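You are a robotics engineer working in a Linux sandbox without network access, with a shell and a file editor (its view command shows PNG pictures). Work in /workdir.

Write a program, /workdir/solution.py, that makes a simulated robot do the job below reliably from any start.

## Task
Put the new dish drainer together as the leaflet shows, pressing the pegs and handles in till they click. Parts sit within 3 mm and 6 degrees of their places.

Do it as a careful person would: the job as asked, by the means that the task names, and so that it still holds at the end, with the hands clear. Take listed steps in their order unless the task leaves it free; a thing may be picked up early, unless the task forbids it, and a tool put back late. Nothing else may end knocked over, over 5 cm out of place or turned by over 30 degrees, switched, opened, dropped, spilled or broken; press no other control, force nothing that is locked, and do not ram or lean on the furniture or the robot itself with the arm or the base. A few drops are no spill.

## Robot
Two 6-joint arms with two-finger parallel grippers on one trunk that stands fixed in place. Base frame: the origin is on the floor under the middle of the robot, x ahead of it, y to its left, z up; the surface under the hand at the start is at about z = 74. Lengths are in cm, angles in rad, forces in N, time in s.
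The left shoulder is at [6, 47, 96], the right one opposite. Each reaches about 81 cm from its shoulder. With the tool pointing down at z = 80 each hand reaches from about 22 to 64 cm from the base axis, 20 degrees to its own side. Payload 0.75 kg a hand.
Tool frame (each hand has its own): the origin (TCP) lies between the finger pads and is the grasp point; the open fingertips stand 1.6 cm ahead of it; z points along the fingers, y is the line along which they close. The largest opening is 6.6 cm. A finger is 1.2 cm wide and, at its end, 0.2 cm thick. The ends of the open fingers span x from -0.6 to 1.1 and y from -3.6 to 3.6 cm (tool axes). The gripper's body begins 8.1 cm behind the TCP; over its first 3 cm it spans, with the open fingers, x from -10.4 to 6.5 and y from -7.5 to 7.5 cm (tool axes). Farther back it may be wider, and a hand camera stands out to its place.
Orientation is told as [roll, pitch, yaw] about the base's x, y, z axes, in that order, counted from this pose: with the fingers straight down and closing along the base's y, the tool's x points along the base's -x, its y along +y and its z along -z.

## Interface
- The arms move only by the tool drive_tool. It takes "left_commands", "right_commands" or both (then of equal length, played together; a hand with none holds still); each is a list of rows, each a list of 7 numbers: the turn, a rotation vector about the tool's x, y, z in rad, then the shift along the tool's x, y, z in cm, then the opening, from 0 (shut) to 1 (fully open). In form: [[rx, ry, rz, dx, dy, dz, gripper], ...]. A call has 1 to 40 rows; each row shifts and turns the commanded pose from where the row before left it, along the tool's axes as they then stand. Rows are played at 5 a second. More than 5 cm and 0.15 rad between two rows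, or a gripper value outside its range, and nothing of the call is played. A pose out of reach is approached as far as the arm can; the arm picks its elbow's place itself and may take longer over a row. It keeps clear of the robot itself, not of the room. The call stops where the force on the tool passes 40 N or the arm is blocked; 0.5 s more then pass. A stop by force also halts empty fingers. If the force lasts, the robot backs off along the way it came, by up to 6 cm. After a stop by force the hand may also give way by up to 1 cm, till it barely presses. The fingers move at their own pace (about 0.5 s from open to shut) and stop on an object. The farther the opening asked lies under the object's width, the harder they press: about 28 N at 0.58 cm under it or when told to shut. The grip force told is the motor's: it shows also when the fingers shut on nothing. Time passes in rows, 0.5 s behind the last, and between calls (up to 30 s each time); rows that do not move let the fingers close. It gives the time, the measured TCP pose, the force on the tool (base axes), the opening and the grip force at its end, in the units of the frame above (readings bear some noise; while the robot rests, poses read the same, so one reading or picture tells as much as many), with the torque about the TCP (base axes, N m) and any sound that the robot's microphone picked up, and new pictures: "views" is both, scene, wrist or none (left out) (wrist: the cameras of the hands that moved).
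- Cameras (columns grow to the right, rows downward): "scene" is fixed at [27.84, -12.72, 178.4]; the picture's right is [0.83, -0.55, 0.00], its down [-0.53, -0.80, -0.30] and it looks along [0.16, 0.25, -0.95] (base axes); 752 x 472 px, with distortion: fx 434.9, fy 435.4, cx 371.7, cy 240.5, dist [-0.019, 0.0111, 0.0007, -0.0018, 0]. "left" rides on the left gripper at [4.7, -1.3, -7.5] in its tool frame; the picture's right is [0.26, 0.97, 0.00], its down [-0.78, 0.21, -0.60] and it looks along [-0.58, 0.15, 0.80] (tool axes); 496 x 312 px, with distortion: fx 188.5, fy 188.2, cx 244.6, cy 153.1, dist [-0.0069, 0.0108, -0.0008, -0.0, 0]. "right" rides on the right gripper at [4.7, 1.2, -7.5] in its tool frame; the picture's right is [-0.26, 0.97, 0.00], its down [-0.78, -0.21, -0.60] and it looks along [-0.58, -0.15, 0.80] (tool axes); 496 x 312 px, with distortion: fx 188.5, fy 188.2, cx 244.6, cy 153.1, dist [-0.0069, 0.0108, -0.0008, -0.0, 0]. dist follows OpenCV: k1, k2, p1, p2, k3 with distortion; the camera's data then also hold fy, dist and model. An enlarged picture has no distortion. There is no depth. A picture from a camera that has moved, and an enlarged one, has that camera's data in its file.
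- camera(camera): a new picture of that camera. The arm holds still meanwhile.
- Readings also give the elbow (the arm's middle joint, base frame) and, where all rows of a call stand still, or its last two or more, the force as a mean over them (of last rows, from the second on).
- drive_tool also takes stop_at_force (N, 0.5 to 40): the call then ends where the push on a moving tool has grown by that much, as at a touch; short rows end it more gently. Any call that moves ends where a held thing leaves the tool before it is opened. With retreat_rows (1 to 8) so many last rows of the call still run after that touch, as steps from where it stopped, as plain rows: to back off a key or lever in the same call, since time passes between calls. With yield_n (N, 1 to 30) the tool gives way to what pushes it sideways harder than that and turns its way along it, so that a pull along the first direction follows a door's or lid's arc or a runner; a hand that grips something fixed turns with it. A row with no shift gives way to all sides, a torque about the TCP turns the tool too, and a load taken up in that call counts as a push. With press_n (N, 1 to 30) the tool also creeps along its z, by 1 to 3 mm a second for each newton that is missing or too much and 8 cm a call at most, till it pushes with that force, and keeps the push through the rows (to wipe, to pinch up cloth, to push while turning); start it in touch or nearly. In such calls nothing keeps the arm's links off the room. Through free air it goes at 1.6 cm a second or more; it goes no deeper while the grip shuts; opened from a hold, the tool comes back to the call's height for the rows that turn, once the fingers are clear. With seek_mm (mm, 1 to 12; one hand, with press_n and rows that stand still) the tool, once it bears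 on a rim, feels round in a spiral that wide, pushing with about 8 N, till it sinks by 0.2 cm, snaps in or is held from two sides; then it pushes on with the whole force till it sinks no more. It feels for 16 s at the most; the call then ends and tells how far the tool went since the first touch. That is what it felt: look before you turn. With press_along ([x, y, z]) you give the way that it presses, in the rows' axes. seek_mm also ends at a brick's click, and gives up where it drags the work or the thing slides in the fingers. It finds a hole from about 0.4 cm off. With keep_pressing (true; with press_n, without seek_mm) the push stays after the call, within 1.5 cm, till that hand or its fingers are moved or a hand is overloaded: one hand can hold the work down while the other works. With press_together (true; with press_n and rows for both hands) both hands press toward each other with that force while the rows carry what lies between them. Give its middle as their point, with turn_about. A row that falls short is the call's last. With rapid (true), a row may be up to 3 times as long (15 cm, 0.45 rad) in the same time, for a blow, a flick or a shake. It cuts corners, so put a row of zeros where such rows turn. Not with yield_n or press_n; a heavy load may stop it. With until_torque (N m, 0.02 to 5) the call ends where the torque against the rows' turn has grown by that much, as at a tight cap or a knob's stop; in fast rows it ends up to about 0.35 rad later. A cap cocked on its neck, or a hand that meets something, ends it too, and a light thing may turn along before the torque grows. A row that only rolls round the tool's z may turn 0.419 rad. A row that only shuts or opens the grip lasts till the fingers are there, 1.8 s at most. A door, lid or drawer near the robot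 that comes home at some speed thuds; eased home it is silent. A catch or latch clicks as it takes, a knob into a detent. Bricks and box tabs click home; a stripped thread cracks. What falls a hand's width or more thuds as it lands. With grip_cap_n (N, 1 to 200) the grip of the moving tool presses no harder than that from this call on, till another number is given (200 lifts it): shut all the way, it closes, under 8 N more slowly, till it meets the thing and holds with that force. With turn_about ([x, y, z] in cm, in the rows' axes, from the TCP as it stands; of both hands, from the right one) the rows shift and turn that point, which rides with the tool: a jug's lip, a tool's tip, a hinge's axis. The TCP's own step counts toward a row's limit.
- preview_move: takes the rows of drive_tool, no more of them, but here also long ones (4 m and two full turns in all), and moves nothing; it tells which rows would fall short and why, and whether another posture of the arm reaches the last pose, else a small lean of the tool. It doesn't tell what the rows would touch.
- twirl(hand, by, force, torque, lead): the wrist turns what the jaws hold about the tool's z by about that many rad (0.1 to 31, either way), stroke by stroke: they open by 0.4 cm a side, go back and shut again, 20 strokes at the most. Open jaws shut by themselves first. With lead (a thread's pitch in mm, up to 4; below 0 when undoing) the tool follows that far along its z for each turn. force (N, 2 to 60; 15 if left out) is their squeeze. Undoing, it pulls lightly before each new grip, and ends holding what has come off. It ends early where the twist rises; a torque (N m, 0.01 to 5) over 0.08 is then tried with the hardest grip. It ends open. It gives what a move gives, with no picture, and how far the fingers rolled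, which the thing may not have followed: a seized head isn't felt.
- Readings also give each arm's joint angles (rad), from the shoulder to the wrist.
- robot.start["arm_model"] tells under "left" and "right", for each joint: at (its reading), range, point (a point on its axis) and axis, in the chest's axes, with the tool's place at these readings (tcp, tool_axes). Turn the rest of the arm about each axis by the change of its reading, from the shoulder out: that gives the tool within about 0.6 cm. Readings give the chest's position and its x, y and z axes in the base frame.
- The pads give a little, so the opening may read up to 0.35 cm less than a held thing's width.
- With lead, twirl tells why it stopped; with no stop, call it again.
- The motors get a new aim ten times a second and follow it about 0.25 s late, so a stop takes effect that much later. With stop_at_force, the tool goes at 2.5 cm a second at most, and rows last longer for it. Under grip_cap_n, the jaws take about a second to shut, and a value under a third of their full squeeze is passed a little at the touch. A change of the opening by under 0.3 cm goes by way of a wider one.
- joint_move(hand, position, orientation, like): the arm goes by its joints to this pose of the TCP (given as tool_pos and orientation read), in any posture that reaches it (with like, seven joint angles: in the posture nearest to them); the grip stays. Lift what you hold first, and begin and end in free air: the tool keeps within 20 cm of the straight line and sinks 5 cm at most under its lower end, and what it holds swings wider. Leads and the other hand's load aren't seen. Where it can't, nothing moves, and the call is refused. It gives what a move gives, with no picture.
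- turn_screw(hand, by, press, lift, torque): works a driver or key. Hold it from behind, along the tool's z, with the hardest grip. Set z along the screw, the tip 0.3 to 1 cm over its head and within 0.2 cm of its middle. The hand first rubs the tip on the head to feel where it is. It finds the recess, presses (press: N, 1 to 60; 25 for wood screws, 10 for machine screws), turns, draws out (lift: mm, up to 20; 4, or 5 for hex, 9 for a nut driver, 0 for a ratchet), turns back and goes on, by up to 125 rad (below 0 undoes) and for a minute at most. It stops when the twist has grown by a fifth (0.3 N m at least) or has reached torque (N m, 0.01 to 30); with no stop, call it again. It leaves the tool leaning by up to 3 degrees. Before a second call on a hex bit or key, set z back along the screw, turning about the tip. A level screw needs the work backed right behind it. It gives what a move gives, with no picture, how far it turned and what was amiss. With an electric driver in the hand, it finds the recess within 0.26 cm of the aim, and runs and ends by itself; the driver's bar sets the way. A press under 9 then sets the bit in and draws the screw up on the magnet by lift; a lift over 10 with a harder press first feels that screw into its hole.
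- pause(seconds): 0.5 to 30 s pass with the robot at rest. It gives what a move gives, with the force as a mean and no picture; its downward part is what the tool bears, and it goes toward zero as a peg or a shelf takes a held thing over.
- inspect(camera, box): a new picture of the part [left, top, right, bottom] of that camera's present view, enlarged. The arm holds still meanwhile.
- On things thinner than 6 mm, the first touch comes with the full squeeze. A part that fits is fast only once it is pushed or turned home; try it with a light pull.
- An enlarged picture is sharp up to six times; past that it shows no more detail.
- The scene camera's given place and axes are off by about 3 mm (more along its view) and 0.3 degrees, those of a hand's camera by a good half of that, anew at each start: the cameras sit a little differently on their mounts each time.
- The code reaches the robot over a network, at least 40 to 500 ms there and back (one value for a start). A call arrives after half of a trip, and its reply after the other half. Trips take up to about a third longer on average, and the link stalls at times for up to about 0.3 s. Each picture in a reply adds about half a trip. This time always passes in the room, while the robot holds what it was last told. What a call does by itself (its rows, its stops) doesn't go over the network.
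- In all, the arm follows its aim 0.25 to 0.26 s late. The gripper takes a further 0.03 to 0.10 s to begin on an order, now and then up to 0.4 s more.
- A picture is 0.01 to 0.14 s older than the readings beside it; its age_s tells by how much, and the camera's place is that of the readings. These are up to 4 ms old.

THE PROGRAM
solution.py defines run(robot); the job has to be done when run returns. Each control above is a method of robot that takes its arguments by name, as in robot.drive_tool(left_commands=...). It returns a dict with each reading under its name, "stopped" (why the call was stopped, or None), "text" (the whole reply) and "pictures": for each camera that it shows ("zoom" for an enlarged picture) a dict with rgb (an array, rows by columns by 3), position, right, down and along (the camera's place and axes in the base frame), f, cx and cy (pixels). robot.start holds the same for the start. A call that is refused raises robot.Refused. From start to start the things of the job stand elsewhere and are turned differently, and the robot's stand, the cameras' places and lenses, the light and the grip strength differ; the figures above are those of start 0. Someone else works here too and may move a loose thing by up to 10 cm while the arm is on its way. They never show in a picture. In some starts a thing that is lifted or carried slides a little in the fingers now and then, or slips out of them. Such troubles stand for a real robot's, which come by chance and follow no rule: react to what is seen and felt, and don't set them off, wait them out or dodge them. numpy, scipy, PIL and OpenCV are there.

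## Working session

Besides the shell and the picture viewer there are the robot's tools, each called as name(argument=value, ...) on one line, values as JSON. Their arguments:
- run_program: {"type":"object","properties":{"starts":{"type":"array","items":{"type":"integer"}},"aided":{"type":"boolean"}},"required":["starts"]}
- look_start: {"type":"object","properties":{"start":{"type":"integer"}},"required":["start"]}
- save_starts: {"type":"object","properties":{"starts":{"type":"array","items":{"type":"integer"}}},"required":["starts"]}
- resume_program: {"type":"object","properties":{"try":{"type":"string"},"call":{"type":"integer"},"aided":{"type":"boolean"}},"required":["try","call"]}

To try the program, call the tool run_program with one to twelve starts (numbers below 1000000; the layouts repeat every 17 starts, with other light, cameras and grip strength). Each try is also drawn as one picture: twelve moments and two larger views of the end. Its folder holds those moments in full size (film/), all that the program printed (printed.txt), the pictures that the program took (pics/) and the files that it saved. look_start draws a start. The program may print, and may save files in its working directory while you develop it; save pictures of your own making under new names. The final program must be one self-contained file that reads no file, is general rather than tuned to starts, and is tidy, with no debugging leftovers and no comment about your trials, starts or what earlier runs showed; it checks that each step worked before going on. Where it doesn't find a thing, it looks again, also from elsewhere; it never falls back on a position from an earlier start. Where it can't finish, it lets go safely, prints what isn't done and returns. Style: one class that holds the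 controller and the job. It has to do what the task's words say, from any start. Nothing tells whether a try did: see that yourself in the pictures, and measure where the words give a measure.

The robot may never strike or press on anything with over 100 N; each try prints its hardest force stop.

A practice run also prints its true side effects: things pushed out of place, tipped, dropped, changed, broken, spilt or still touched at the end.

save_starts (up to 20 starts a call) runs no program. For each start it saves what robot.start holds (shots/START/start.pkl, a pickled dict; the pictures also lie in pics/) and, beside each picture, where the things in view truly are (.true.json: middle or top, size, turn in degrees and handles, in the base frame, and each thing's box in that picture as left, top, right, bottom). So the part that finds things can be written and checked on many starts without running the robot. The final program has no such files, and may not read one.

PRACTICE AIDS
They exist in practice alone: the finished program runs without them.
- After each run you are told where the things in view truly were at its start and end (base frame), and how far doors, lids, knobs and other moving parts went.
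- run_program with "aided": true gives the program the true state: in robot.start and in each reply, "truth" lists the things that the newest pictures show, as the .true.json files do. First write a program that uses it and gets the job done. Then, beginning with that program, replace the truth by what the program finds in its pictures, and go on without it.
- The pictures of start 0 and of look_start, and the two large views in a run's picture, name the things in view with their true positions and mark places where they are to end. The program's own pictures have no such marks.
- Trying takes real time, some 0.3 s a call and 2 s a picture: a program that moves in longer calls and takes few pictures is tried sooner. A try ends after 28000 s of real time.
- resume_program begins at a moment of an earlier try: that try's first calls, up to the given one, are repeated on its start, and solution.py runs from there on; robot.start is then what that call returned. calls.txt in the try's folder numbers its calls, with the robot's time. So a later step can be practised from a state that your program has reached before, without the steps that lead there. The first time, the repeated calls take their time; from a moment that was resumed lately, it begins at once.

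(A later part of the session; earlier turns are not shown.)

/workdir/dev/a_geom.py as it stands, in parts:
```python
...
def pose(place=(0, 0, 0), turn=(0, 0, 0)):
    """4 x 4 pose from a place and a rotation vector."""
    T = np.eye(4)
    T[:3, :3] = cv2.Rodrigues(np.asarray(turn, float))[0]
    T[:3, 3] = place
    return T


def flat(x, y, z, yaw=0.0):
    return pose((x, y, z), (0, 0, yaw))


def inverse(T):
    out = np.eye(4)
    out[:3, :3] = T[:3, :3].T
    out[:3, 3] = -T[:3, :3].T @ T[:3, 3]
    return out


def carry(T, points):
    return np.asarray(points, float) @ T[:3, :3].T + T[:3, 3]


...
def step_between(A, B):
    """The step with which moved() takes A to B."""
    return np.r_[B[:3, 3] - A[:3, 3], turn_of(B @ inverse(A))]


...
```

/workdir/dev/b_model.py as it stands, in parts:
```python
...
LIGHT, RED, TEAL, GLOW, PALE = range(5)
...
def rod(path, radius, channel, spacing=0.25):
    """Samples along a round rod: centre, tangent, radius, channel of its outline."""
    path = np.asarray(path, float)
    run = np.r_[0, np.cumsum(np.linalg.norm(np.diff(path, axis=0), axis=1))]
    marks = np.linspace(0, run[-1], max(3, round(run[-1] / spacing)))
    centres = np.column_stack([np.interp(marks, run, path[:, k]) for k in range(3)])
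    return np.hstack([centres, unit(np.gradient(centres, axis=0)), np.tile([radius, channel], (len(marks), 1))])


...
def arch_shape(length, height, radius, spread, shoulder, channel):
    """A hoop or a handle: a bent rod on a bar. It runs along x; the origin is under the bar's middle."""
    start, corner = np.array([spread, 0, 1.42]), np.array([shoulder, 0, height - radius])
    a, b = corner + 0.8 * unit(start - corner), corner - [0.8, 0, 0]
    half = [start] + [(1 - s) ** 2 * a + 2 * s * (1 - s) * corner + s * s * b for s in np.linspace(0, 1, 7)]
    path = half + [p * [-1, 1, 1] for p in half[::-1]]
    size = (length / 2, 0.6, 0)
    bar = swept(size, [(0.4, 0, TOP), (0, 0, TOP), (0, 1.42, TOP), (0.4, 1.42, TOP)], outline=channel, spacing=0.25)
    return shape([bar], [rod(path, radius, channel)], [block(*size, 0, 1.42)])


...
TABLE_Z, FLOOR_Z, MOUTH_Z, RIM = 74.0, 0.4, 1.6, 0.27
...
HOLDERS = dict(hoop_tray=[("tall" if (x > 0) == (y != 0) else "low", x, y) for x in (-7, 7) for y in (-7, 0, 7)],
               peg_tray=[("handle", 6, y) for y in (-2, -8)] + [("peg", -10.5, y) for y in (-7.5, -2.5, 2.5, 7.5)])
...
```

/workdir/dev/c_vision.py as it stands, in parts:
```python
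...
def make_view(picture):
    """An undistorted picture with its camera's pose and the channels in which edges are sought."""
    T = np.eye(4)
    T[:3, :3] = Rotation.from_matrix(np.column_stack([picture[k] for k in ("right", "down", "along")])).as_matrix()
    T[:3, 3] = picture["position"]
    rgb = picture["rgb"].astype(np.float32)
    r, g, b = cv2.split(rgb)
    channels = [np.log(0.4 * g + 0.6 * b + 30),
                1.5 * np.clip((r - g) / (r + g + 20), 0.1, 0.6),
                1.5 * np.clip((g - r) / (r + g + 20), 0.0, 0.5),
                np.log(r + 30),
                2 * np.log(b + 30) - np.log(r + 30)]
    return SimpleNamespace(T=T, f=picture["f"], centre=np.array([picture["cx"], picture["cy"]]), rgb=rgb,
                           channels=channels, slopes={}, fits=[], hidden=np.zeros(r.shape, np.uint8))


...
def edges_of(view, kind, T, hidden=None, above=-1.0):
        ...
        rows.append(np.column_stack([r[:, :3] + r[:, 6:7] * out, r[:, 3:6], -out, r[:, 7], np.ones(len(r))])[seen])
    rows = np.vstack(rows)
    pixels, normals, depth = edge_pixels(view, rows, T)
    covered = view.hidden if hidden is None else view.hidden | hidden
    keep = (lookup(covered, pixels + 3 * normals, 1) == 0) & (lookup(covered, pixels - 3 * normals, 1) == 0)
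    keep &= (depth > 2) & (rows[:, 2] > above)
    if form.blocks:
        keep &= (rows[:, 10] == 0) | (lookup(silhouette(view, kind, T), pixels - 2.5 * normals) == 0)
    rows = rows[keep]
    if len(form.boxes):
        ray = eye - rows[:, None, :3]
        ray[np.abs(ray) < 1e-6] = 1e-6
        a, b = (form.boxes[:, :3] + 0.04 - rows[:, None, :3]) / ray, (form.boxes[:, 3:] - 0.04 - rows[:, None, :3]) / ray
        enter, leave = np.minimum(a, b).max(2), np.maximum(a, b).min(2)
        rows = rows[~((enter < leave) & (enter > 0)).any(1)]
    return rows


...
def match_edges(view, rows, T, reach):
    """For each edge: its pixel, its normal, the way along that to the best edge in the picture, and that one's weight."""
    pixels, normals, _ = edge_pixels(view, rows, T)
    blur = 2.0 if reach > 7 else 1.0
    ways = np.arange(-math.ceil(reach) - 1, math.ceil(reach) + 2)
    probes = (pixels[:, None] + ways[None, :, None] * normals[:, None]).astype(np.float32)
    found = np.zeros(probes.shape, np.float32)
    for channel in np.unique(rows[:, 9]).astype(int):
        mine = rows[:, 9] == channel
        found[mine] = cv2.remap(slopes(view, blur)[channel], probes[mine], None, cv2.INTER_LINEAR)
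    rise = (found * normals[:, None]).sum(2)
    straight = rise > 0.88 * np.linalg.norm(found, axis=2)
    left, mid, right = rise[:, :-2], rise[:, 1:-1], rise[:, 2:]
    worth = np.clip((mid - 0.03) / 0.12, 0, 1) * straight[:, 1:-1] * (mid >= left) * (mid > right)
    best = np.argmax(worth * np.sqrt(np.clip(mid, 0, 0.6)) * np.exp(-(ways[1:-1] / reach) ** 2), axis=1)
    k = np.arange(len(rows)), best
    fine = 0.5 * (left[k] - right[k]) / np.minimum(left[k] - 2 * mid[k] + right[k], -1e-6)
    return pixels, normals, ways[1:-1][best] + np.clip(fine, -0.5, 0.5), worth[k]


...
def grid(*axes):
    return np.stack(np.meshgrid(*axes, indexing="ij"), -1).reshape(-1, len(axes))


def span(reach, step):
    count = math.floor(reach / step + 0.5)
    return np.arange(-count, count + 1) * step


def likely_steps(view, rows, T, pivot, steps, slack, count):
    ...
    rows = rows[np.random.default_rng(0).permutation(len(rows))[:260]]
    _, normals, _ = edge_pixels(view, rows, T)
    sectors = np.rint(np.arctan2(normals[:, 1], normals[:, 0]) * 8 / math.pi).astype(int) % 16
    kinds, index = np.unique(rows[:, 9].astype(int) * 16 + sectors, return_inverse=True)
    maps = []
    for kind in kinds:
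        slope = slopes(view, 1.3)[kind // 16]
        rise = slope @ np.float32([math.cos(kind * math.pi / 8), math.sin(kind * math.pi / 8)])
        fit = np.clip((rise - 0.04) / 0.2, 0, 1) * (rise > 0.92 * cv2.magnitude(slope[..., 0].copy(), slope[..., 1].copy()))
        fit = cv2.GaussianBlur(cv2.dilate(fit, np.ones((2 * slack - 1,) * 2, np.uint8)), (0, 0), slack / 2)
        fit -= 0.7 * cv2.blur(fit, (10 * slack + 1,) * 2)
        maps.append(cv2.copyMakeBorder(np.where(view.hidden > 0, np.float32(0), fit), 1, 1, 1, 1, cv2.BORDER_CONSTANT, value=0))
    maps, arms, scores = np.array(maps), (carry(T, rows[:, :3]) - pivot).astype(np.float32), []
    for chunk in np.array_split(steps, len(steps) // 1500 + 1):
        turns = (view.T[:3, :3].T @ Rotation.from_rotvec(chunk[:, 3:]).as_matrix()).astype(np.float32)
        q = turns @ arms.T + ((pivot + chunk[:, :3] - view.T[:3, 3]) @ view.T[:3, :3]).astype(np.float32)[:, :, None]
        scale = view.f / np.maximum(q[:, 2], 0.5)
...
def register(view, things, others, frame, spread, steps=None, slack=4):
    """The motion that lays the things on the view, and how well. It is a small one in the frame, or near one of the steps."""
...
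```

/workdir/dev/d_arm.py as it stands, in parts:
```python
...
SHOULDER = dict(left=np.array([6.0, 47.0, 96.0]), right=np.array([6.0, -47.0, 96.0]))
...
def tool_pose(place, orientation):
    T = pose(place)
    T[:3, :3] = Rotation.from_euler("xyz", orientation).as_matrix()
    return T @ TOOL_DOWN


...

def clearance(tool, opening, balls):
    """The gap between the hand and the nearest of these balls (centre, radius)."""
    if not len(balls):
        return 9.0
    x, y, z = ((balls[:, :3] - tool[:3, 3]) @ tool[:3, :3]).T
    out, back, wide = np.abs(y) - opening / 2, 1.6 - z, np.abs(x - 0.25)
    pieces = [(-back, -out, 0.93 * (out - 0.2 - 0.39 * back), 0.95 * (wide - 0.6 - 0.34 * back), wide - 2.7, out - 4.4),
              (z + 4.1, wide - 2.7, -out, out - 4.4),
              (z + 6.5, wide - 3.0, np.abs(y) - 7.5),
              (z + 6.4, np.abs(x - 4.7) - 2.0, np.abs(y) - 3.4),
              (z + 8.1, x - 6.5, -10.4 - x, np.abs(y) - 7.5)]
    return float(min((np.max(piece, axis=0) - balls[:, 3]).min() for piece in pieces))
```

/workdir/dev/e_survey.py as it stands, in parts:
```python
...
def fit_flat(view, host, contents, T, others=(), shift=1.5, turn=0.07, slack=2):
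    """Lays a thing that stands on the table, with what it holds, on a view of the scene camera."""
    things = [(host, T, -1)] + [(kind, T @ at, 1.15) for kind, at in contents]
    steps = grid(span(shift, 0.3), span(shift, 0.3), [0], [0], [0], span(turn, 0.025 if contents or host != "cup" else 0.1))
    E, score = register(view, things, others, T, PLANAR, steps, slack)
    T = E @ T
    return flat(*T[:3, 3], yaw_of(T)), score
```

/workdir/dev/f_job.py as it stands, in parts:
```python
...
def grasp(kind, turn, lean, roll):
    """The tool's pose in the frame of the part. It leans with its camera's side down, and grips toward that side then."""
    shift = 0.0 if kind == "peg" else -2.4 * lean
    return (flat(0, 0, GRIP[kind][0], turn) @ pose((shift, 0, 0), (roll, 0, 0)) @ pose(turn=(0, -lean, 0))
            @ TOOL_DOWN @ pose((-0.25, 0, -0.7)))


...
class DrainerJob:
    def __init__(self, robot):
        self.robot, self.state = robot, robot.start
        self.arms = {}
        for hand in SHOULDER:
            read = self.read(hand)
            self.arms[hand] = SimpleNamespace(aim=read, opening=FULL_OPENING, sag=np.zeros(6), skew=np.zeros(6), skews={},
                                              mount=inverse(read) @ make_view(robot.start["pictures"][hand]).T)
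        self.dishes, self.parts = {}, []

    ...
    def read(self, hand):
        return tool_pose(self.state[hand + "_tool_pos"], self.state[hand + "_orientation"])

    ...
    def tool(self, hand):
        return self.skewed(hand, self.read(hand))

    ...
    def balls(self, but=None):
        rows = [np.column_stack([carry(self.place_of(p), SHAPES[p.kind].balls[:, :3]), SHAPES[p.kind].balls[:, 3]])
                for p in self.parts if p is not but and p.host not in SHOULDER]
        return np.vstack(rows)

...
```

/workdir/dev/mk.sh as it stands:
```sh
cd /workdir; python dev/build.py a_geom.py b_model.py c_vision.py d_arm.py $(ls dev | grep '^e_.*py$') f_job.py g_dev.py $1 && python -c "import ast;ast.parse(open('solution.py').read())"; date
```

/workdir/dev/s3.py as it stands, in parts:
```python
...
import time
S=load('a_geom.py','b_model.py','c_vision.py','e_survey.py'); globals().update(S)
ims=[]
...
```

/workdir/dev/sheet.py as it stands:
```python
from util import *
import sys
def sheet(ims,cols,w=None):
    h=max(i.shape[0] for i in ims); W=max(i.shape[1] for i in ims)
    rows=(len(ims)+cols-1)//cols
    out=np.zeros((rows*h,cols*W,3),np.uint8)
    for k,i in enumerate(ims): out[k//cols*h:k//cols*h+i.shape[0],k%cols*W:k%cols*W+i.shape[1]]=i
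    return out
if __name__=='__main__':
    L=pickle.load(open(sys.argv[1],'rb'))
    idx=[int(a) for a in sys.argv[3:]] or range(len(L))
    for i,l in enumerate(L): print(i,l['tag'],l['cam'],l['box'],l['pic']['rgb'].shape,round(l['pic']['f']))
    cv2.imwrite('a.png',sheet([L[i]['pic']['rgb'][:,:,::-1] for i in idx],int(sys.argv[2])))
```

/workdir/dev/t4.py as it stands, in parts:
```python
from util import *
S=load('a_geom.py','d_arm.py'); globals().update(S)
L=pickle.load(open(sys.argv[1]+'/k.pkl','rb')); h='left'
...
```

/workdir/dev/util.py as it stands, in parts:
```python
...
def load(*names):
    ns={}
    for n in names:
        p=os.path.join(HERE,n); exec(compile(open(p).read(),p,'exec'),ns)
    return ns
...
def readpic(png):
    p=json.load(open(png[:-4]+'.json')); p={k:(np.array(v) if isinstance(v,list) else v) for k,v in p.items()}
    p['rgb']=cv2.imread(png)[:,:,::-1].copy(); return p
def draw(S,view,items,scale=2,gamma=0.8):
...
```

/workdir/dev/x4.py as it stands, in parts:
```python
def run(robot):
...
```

```bash
cd /workdir; python - <<'E'
s=open('dev/b_model.py').read()
s=s.replace('''    marks = np.linspace(0, run[-1], max(3, round(run[-1] / spacing)))
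''','''    marks = np.concatenate([np.linspace(a, b, max(1, round((b - a) / spacing)), endpoint=False) for a, b in zip(run, run[1:])] + [run[-1:]])
''').replace("np.linspace(0, 1, 7)]","np.linspace(0, 1, 19)]")
open('dev/b_model.py','w').write(s)
s=open('dev/c_vision.py').read()
s=s.replace("channels=channels, slopes={}, fits=[], hidden=np.zeros(r.shape, np.uint8))","channels=channels, slopes={}, fits=[], hidden=np.zeros(r.shape, np.uint8), fingers=None)")
s=s.replace('''    rows = rows[keep]
    if len(form.boxes):''','''    rows = rows[keep]
    if view.fingers:
        mount, opening = view.fingers
        rays = mount[:3, 3] + np.linspace(0.25, 0.97, 30)[:, None, None] * (carry(mount @ inverse(view.T) @ T, rows[:, :3]) - mount[:3, 3])
        rows = rows[hand_gaps(rays, opening)[:2].min(axis=(0, 1)) > 0]
    if len(form.boxes):''')
s=s.replace('''    rise = (found * normals[:, None]).sum(2)
''','''    rise = (found * normals[:, None]).sum(2)
    rise = np.where(rows[:, 9:10] == PALE, np.abs(rise), rise)
''')
s=s.replace('''        fit = np.clip((rise - 0.04)''','''        rise = np.abs(rise) if kind // 16 == PALE else rise
        fit = np.clip((rise - 0.04)''')
open('dev/c_vision.py','w').write(s)
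s=open('dev/d_arm.py').read()
i=s.index('def clearance')
s=s[:i]+'''def hand_gaps(points, opening):
    """How far points (tool axes) lie outside the fingers, their roots, their rail, the camera and the gripper's body."""
    x, y, z = np.moveaxis(points, -1, 0)
    out, back, wide = np.abs(y) - opening / 2, 1.6 - z, np.abs(x - 0.25)
    pieces = [(-back, -out, 0.93 * (out - 0.2 - 0.39 * back), 0.95 * (wide - 0.6 - 0.34 * back), wide - 2.7, out - 4.4),
              (z + 4.1, wide - 2.7, -out, out - 4.4),
              (z + 6.5, wide - 3.0, np.abs(y) - 7.5),
              (z + 6.4, np.abs(x - 4.7) - 2.0, np.abs(y) - 3.4),
              (z + 8.1, x - 6.5, -10.4 - x, np.abs(y) - 7.5)]
    return np.array([np.max(piece, axis=0) for piece in pieces])


def clearance(tool, opening, balls):
    """The gap between the hand and the nearest of these balls (centre, radius)."""
    near = balls[np.abs(balls[:, :3] - tool[:3, 3]).max(1) < 20]
    return float((hand_gaps((near[:, :3] - tool[:3, 3]) @ tool[:3, :3], opening) - near[:, 3]).min(initial=9))


'''
open('dev/d_arm.py','w').write(s)
E
cat > dev/h1.py <<'E'
from util import *
from sheet import sheet
import time
S=load('a_geom.py','b_model.py','c_vision.py','d_arm.py','f_job.py'); globals().update(S)
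d='runs/014_start12/pics/'
Z=sorted(glob.glob(d+'*_zoom.png')); Z=[z for z in Z if json.load(open(z[:-4]+'.json'))['position'][2]<150]
st=pickle.load(open('shots/12/start.pkl','rb'))
mount={h:inverse(tool_pose(st[h+'_tool_pos'],st[h+'_orientation']))@make_view(st['pictures'][h]).T for h in SHOULDER}
ims=[]
for hand,kind,G,op,idx in [('left','tall',grasp('tall',0,0,0),.67,[2,3,4,5,6]),('left','tall',grasp('tall',0,0,0),.64,[9,10,11,12]),('left','low',grasp('low',0,.2,-.12),.68,[23,24,25,26]),
   ('right','handle',grasp('handle',0,0,-.12),.86,[30,31,32,33]),('right','peg',grasp('peg',0,0,0),1.15,[37,38,39,40]),('right','peg',grasp('peg',0,.2,0),1.15,[44,45,46,47])]:
    at=inverse(G); at0=at
    for i in idx:
        v=make_view(readpic(Z[i])); v.T=mount[hand]; v.fingers=(mount[hand],op); t0=time.time()
        steps=grid(span(0.6,0.15),[0],span(0.9,0.15),[0],span(0.12,0.03),[0])
        E,sc=register(v,[(kind,at,-1)],(),pose((0.25,0,0.7)),[0.4,0.15,0.5,0.05,0.05,0.02],steps,3)
        at=E@at; print(i,kind,'%.2f'%sc,step_between(at0,at)*[1,1,1,57,57,57],'%.1fs'%(time.time()-t0))
        if i in (2,3,24,31,37,38,44,46): ims.append(draw(S,v,v.fits[-1:],1.5))
cv2.imwrite('a.png',sheet(ims,3))
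E
python dev/h1.py
```

```text
2 tall 0.95 [-0.135 -0.005 -0.083 -0.104 -0.879  0.152] 1.0s
3 tall 0.96 [-0.076 -0.012  0.035 -0.575 -0.875  0.321] 0.3s
4 tall 0.95 [-0.053 -0.026 -0.011 -0.556 -0.745  0.408] 0.1s
5 tall 0.88 [-0.248 -0.056 -0.102 -0.486 -1.951  0.666] 0.1s
6 tall 0.91 [-0.457 -0.126 -0.257 -0.133 -3.367  0.675] 0.2s
9 tall 0.89 [-0.094 -0.053 -0.22   0.406 -0.793  0.215] 0.1s
10 tall 0.86 [-0.098 -0.049 -0.369  0.413 -0.652  0.308] 0.1s
11 tall 0.91 [-0.093 -0.061 -0.498  0.148 -1.016  0.498] 0.1s
12 tall 0.92 [-0.096 -0.084 -0.674  0.024 -1.236  0.67 ] 0.1s
23 low 0.87 [ 0.17   0.203 -0.013 -2.048 -0.251 -0.295] 0.1s
24 low 0.85 [ 0.265  0.217 -0.122 -2.18   0.071 -0.295] 0.1s
25 low 0.79 [ 0.26   0.22  -0.129 -2.246  0.631 -0.253] 0.1s
26 low 0.74 [ 0.295  0.204 -0.138 -2.066  0.728 -0.491] 0.1s
30 handle 0.83 [ 0.006 -0.055 -0.348 -0.598 -0.55   0.196] 0.4s
31 handle 0.79 [-0.073 -0.043 -0.329 -0.545 -1.297  0.264] 0.1s
32 handle 0.70 [ 0.062 -0.085 -0.367  0.072  0.252  0.313] 0.3s
33 handle 0.74 [ 0.081 -0.093 -0.41   0.312  1.064  0.093] 0.1s
37 peg 0.86 [ 0.033 -0.149 -0.341 -0.22  -1.127  0.04 ] 0.1s
38 peg 0.62 [ 0.008 -0.213 -0.251 -0.064 -0.944  0.042] 0.1s
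39 peg 0.70 [-0.009 -0.228 -0.104 -0.279 -1.206  0.049] 0.1s
40 peg 0.72 [-0.016 -0.239 -0.014 -0.24  -0.661  0.046] 0.1s
44 peg 0.75 [-0.145 -0.174 -0.053 -0.195 -1.489  0.04 ] 0.1s
45 peg 0.47 [-0.015 -0.272  0.173  0.579 -0.513  0.008] 0.1s
46 peg 0.45 [-0.114 -0.232  0.208  0.1   -1.087  0.025] 0.1s
47 peg 0.49 [ 0.949 -0.009  0.468 -1.659  1.651  0.127] 0.2s
```

View /workdir/a.png

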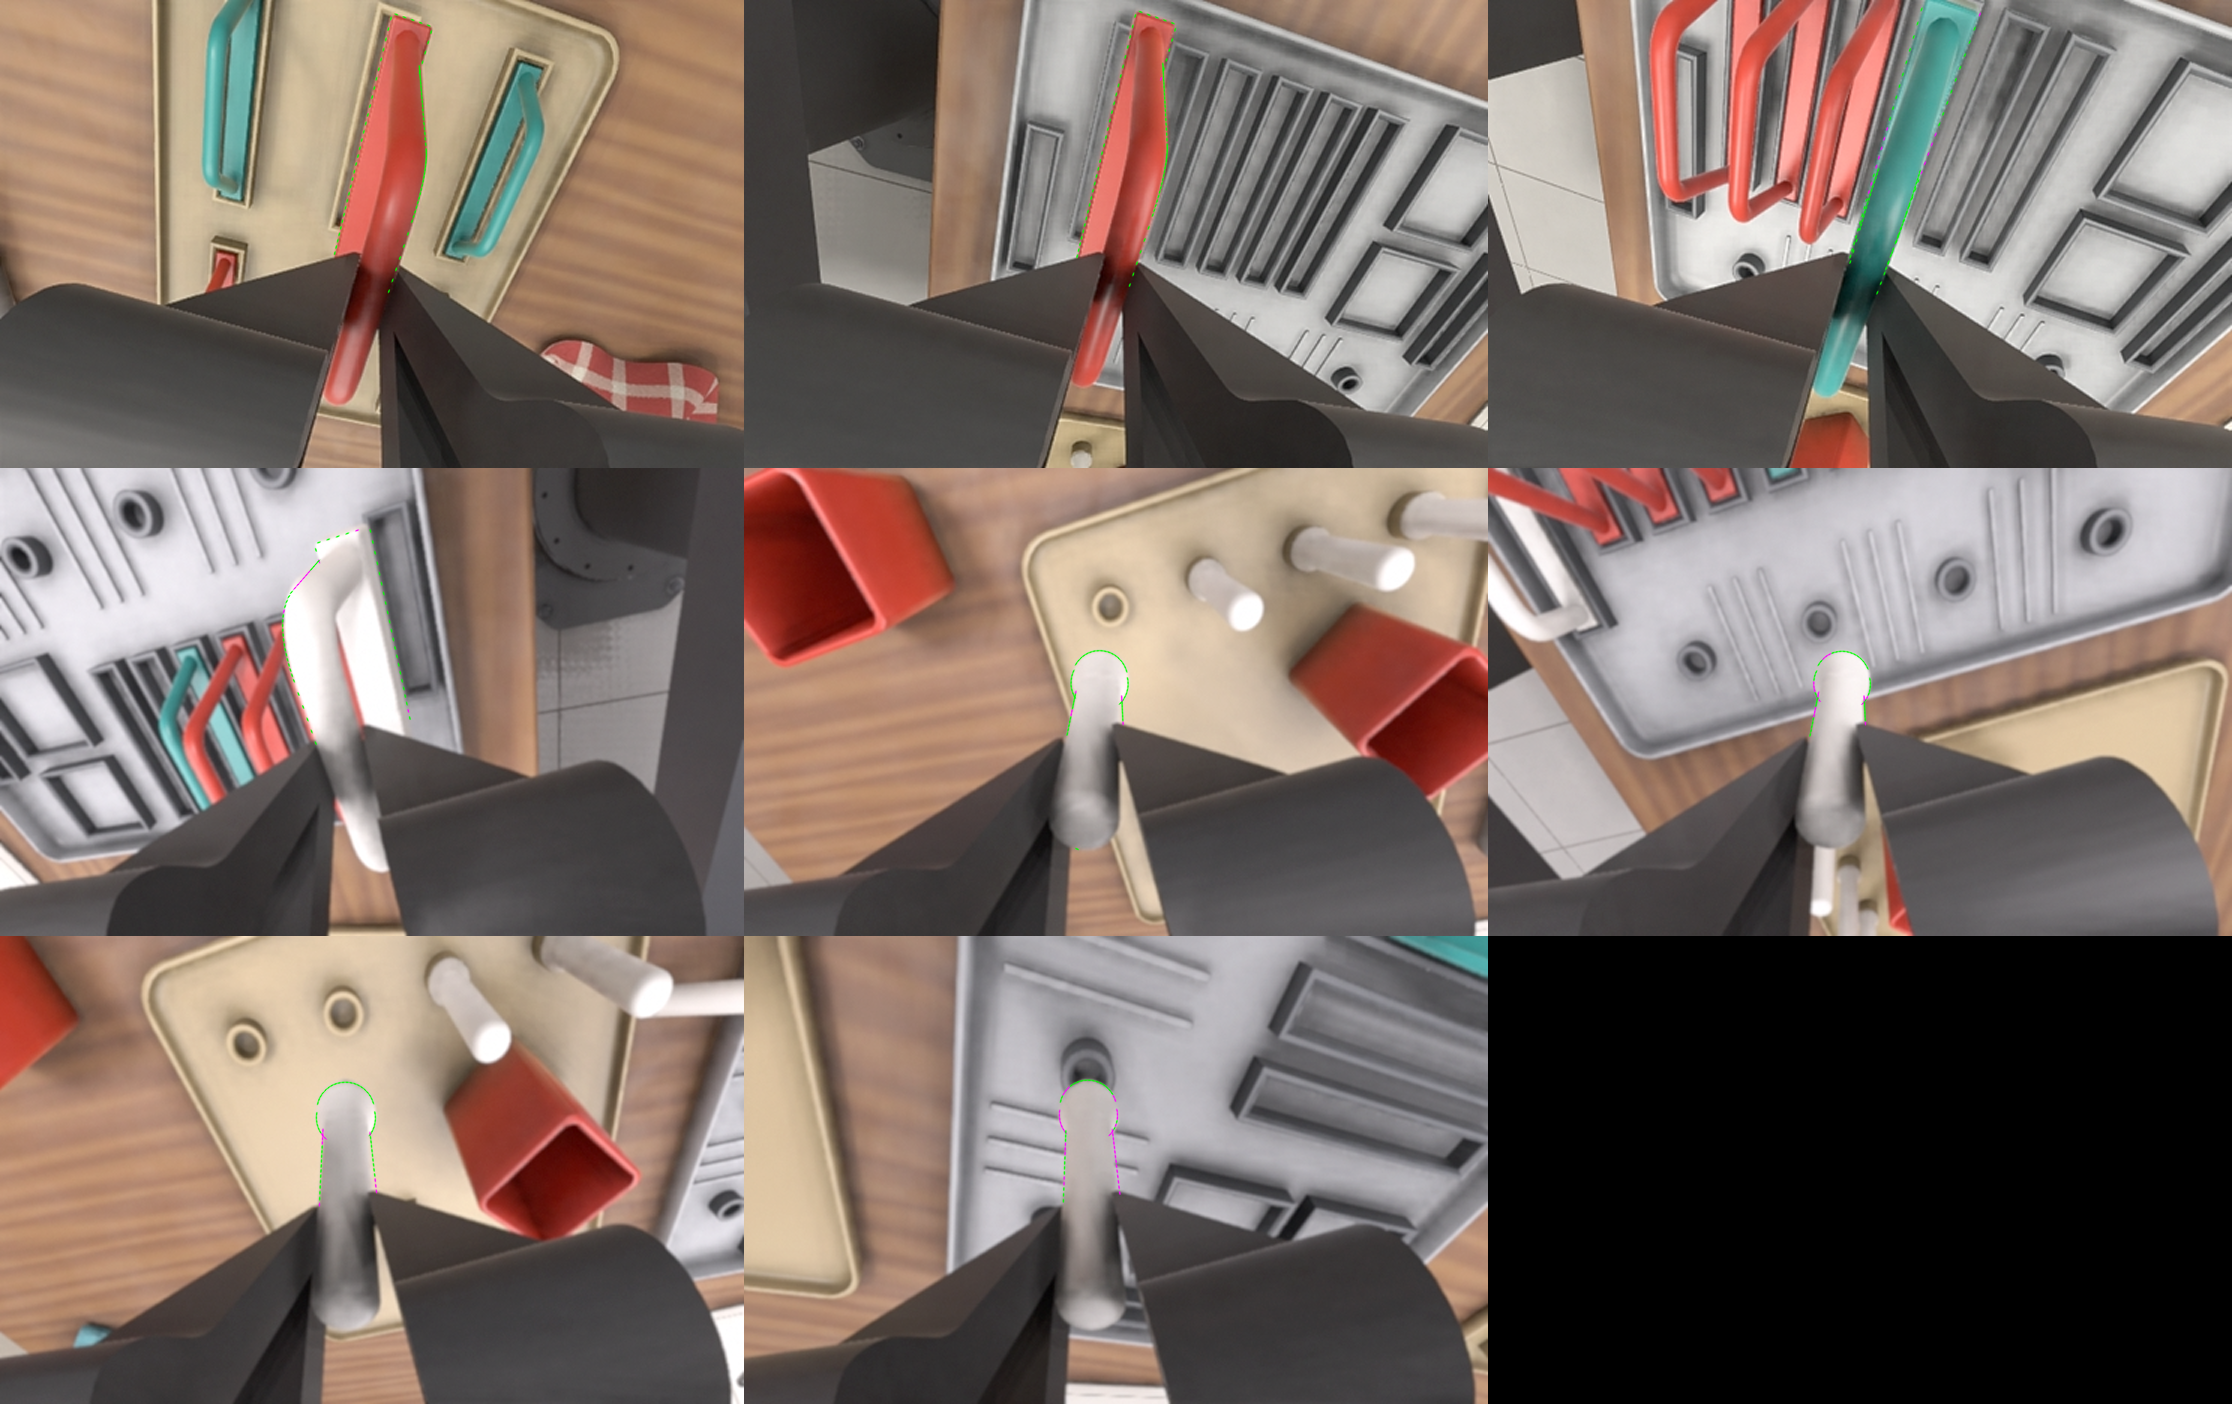

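```bash
cd /workdir; cat > dev/h2.py <<'E'
exec(open('dev/h1.py').read().split('ims=[]')[0])
def back(hand,i,px,x):
    v=make_view(readpic(Z[i])); M=mount[hand]; r=M[:3,:3]@np.r_[(np.array(px)-v.centre)/v.f,1]; t=(x-M[0,3])/r[0]; return M[:3,3]+t*r
for x in (0.85,): print(back('right',37,((1115-744)/1.5,(727-468)/1.5),x),back('right',37,((1063-744)/1.5,(740-468)/1.5),x),back('left',2,(358/1.5,253/1.5),x),back('left',2,(398/1.5,270/1.5),x))
for x in (2.3,2.7,3): print(x,back('right',37,((1143-744)/1.5,(808-468)/1.5),x),back('left',2,(330/1.5,350/1.5),x))
print(mount)
ims=[]
for i,hand,op in((2,'left',.67),(37,'right',1.15),(0,'left',2.8),(35,'right',3.4)):
    v=make_view(readpic(Z[i])); v.T=mount[hand]; im=(255*(v.rgb/255)**0.55).astype(np.uint8)[:,:,::-1].copy()
    pix=grid(np.arange(0,496,1.),np.arange(0,312,1.)); r=np.column_stack([(pix-v.centre)/v.f,np.ones(len(pix))])@v.T[:3,:3].T
    hit=np.zeros(len(pix),bool)
    for t in np.arange(1,11,0.1): hit|=hand_gaps(v.T[:3,3]+t*r,op)[:2].min(0)<0
    m=cv2.resize(hit.reshape(496,312).T.astype(np.uint8),None,fx=2,fy=2); im=cv2.resize(im,None,fx=2,fy=2)
    cv2.drawContours(im,cv2.findContours(m,cv2.RETR_LIST,cv2.CHAIN_APPROX_NONE)[0],-1,(0,255,0),1); ims.append(im)
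cv2.imwrite('a.png',sheet(ims,2))
E
PYTHONPATH=dev python dev/h2.py
```

```text
Traceback (most recent call last):
  File "/workdir/dev/h2.py", line 1, in <module>
    exec(open('dev/h1.py').read().split('ims=[]')[0])
    ~~~~^^^^^^^^^^^^^^^^^^^^^^^^^^^^^^^^^^^^^^^^^^^^^
  File "<string>", line 1, in <module>
  File "/workdir/dev/util.py", line 8, in <module>
    import numpy as np, cv2
ModuleNotFoundError: No module named 'cv2'
```

View /workdir/a.png

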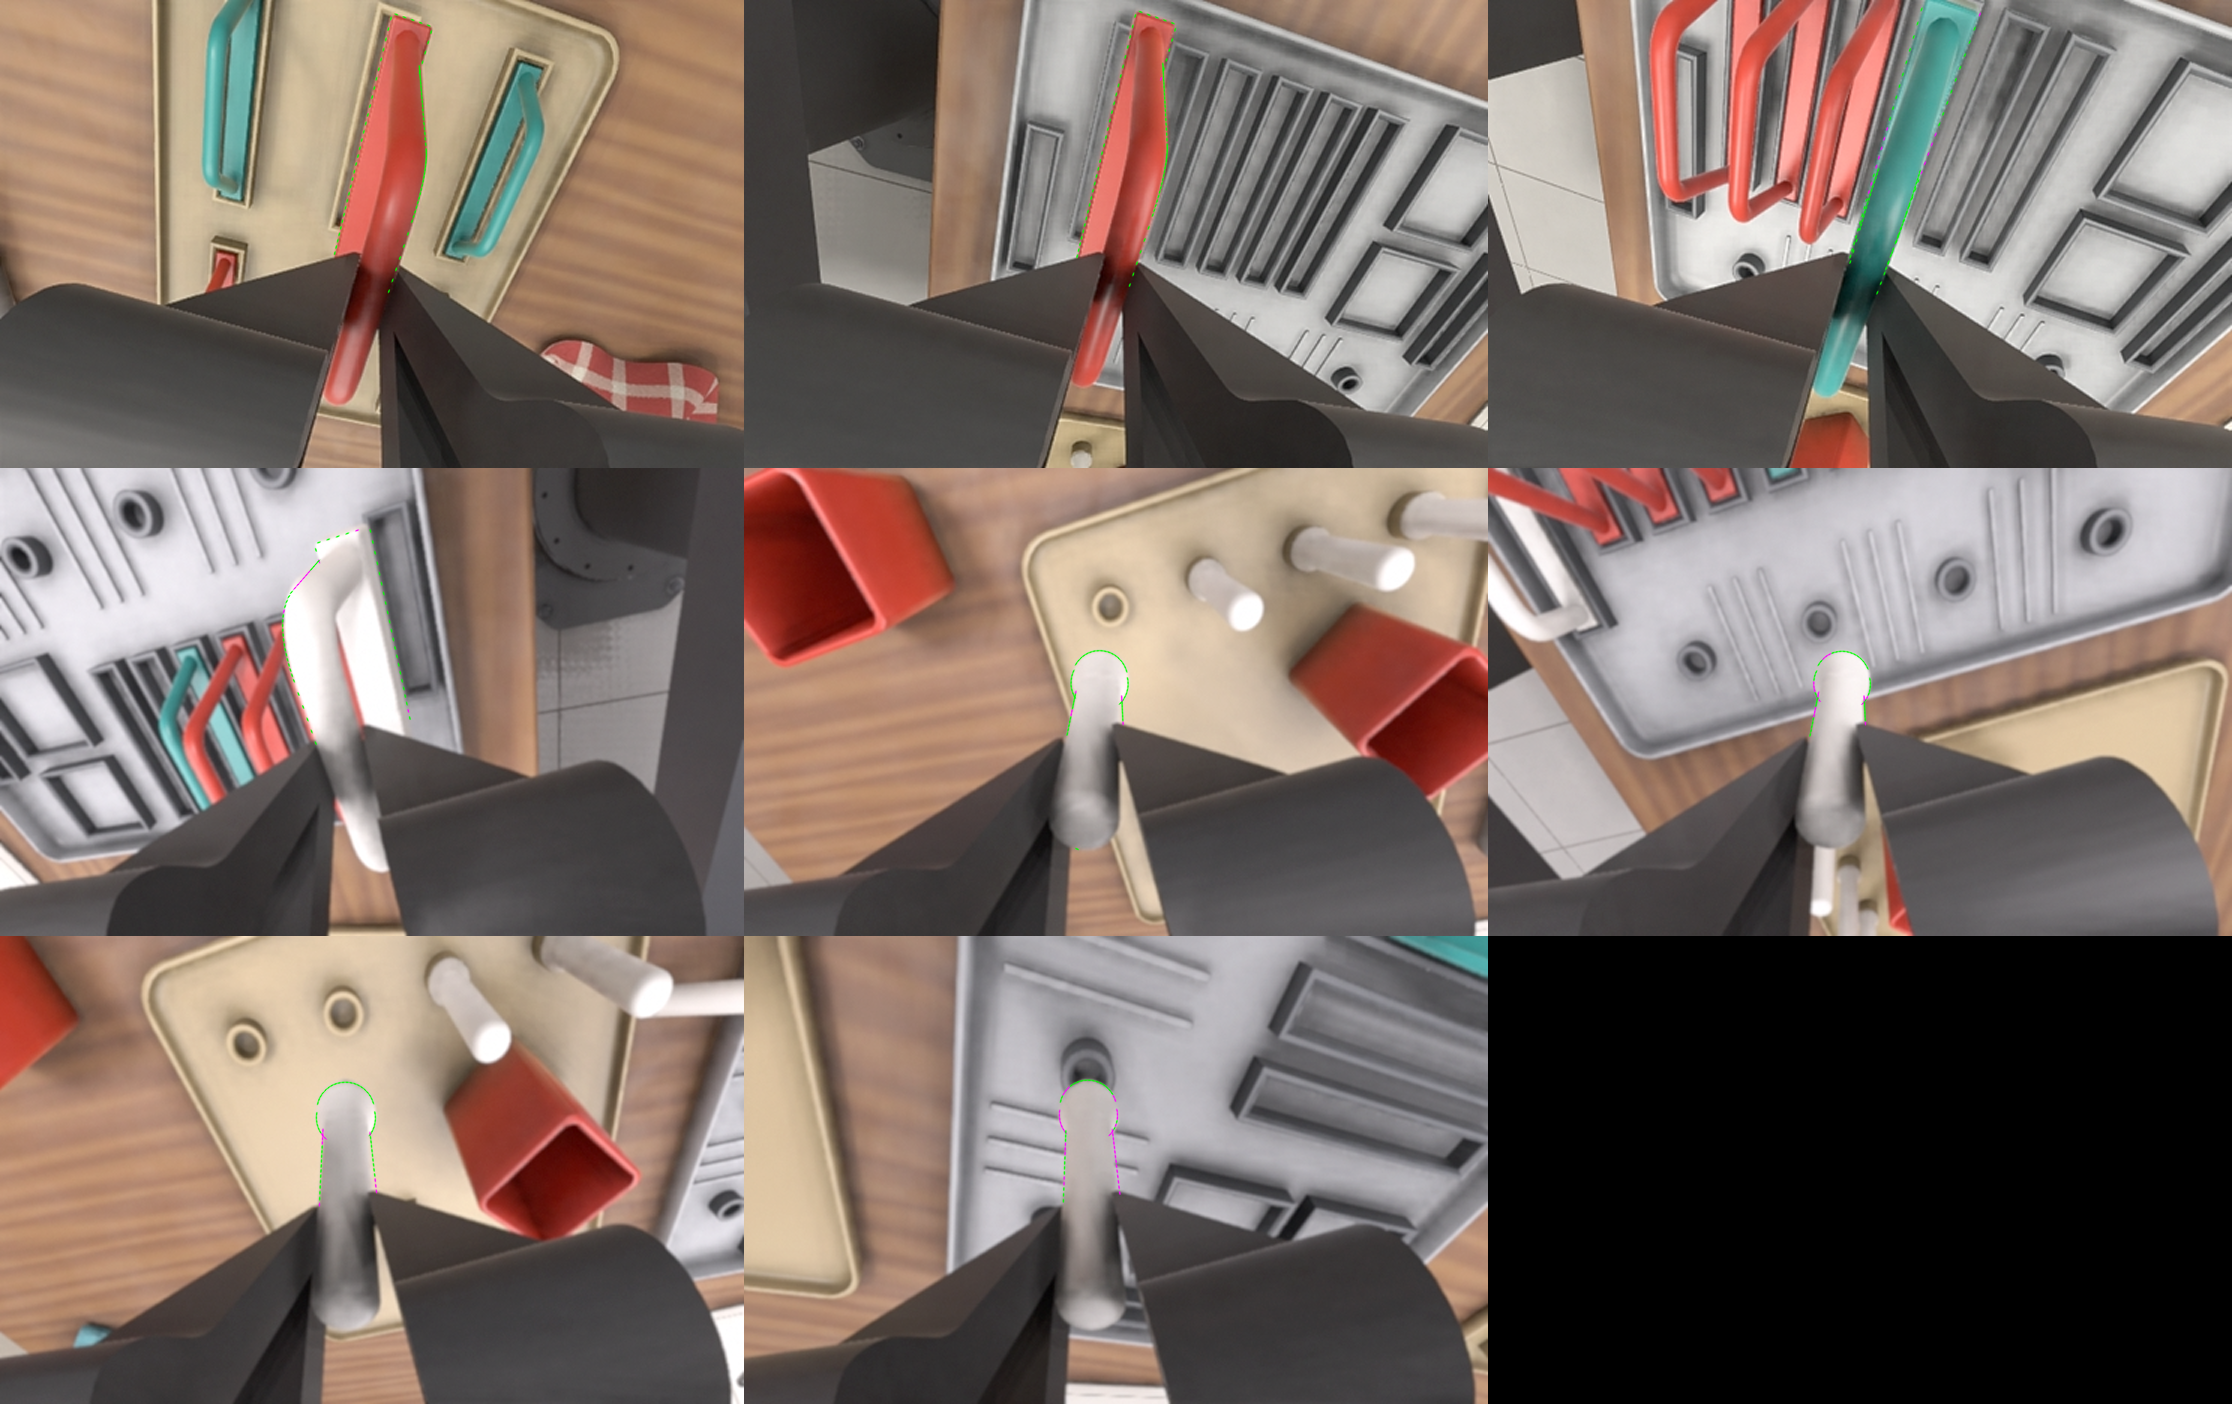

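```bash
cd /workdir; python dev/h2.py && python -c "
import cv2; a=cv2.imread('a.png'); cv2.imwrite('a.png',cv2.resize(a,None,fx=.7,fy=.7,interpolation=cv2.INTER_AREA))"
```

```text
[0.85  0.43  1.452] [ 0.85  -0.755  1.451] [ 0.85  -0.348  1.832] [0.85  0.562 1.452]
2.3 [ 2.3    1.001 -3.962] [ 2.3   -0.935 -4.09 ]
2.7 [ 2.7    1.048 -4.551] [ 2.7   -0.986 -4.653]
3 [ 3.     1.084 -4.993] [ 3.    -1.025 -5.075]
{'left': array([[ 0.256, -0.777, -0.576,  4.731],
       [ 0.967,  0.205,  0.154, -1.249],
       [-0.001, -0.596,  0.803, -7.511],
       [ 0.   ,  0.   ,  0.   ,  1.   ]]), 'right': array([[-0.257, -0.776, -0.576,  4.728],
       [ 0.966, -0.208, -0.152,  1.287],
       [-0.002, -0.596,  0.803, -7.537],
       [ 0.   ,  0.   ,  0.   ,  1.   ]])}
```

View /workdir/a.png

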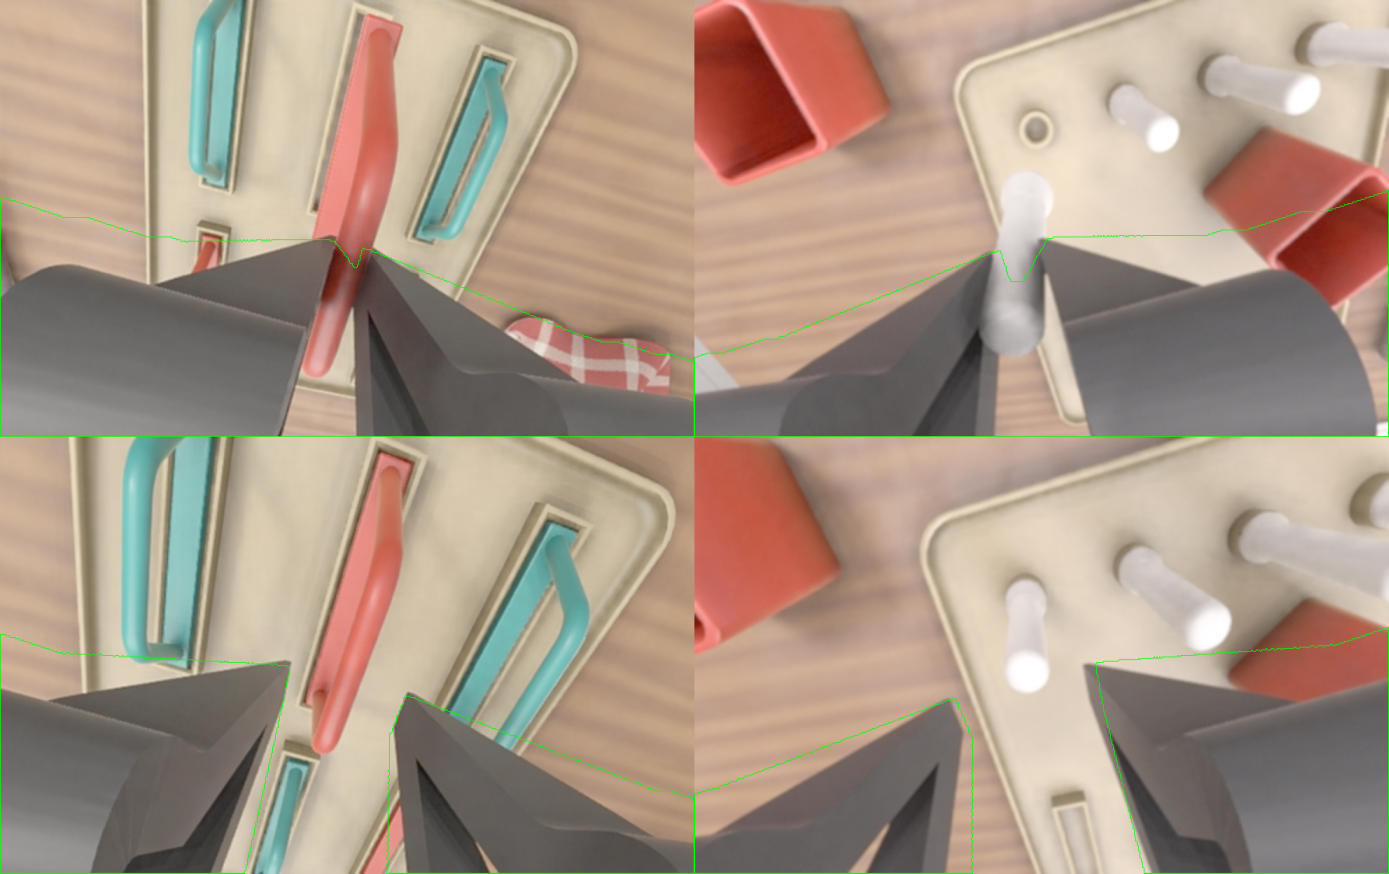

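```bash
cd /workdir; python - <<'E'
s=open('dev/c_vision.py').read()
s=s.replace("hand_gaps(rays, opening)[:2]","hand_gaps(rays, opening + 0.24 * (1.6 - rays[..., 2]))[:2]")
open('dev/c_vision.py','w').write(s)
E
sed -i 's/draw(S,v,v.fits\[-1:\],1.5)/draw(S,v,v.fits[-1:],1.5)[:,200:560]/; s/sheet(ims,3)/sheet(ims,4)/' dev/h1.py; python dev/h1.py
```

```text
2 tall 0.93 [-0.125 -0.004  0.051  0.018 -0.686  0.219] 0.4s
3 tall 0.92 [-0.03   0.001  0.715  0.06  -0.133  0.348] 0.3s
4 tall 0.93 [ 0.007 -0.013  0.791  0.24   0.402  0.454] 0.1s
5 tall 0.86 [-0.192 -0.042  0.773  0.447 -0.745  0.501] 0.1s
6 tall 0.88 [-0.408 -0.118  0.744  0.946 -2.039  0.581] 0.1s
9 tall 0.89 [-0.096 -0.055 -0.256  0.377 -0.794  0.249] 0.1s
10 tall 0.85 [-0.088 -0.05  -0.238  0.55  -0.495  0.436] 0.1s
11 tall 0.86 [-0.077 -0.059 -0.235  0.492 -0.678  0.407] 0.1s
12 tall 0.85 [-0.07  -0.077 -0.243  0.592 -0.69   0.426] 0.1s
23 low 0.75 [ 0.24   0.173 -0.134 -2.09   0.102  0.157] 0.1s
24 low 0.77 [ 0.496  0.199 -0.116 -2.113  0.501  0.053] 0.1s
25 low 0.72 [ 0.642  0.278  0.007 -2.607  0.972  0.006] 0.2s
26 low 0.67 [ 0.761  0.298  0.048 -2.633  1.331  0.096] 0.1s
30 handle 0.65 [ 0.004 -0.058 -0.384 -0.553 -0.62   0.287] 0.1s
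31 handle 0.63 [-0.069 -0.036 -0.303 -0.552 -1.19   0.052] 0.1s
32 handle 0.59 [ 0.061 -0.085 -0.357  0.088  0.233  0.245] 0.1s
33 handle 0.63 [ 0.071 -0.095 -0.276  0.017  0.84   0.175] 0.1s
37 peg 0.66 [ 0.03  -0.144 -0.335 -0.381 -1.182  0.022] 0.3s
38 peg 0.56 [ 0.007 -0.228 -0.213  0.208 -0.896  0.039] 0.1s
39 peg 0.64 [ 0.011 -0.22  -0.103 -0.564 -0.376  0.053] 0.1s
40 peg 0.67 [-0.007 -0.23   0.011 -0.631 -0.029  0.065] 0.1s
44 peg 0.55 [-0.067 -0.164 -0.279  0.238  0.097  0.001] 0.1s
45 peg 0.42 [ 0.101 -0.278 -0.081  0.754  1.266 -0.013] 0.1s
46 peg 0.41 [-0.031 -0.219 -0.041  0.14   0.891  0.014] 0.1s
47 peg 0.56 [-0.073 -0.174  0.092 -1.314  0.953  0.086] 0.1s
```

View /workdir/a.png

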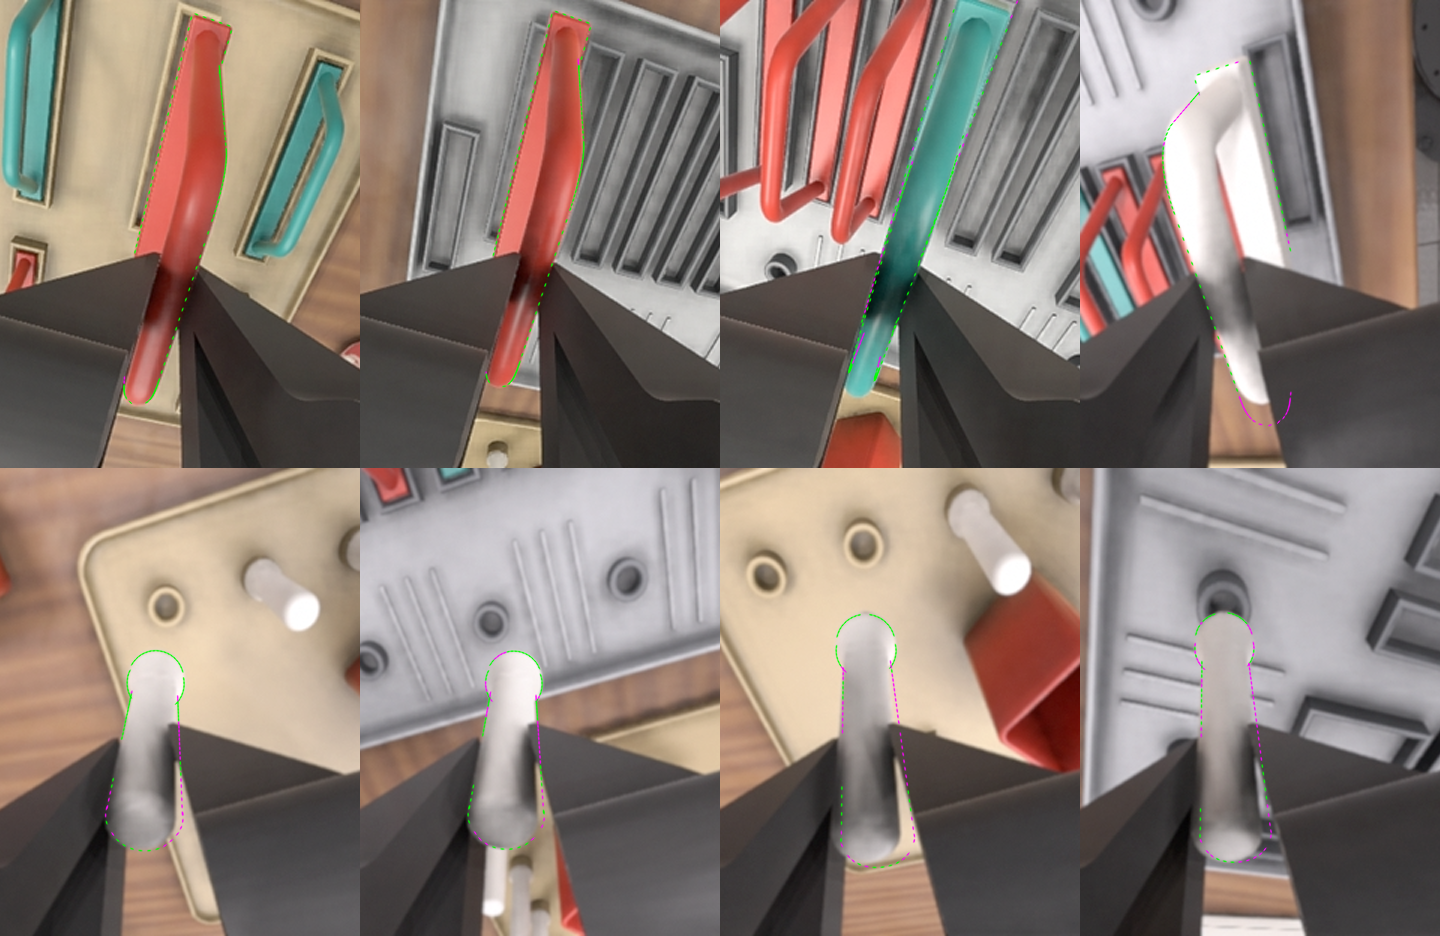

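```bash
cd /workdir; cat > dev/h3.py <<'E'
from util import *
from sheet import sheet
S=load('a_geom.py','b_model.py','c_vision.py','d_arm.py','e_survey.py'); globals().update(S)
ims=[]
for st,k in((25,2),(22,2)):
    D=pickle.load(open(f'runs/015_start{st}/survey.pkl','rb')); v=make_view(D['zooms'][k][1])
    T,sc=fit_flat(v,'peg_tray',[(kk,flat(x,y,FLOOR_Z)) for kk,x,y in HOLDERS['peg_tray']],D['dishes']['peg_tray'],slack=3)
    ims.append(draw(S,v,v.fits[-1:],2.2)[60:960,330:1330])
cv2.imwrite('a.png',sheet(ims,2))
print([t for t in D['truth'] if 'peg' in t['name'] or 'handle' in t['name']][::3])
E
python dev/h3.py
```

```text
[{'name': 'tumbler peg', 'centre': [46.1, -25.7, 79.1], 'size': [1.8, 1.8, 9.4], 'yaw': 93.0, 'tilt': 0, 'foot_top_z': [74.4, 83.8]}, {'name': 'tumbler peg', 'centre': [46.9, -40.7, 79.1], 'size': [1.8, 1.8, 9.4], 'yaw': 93.0, 'tilt': 0, 'foot_top_z': [74.4, 83.8]}]
```

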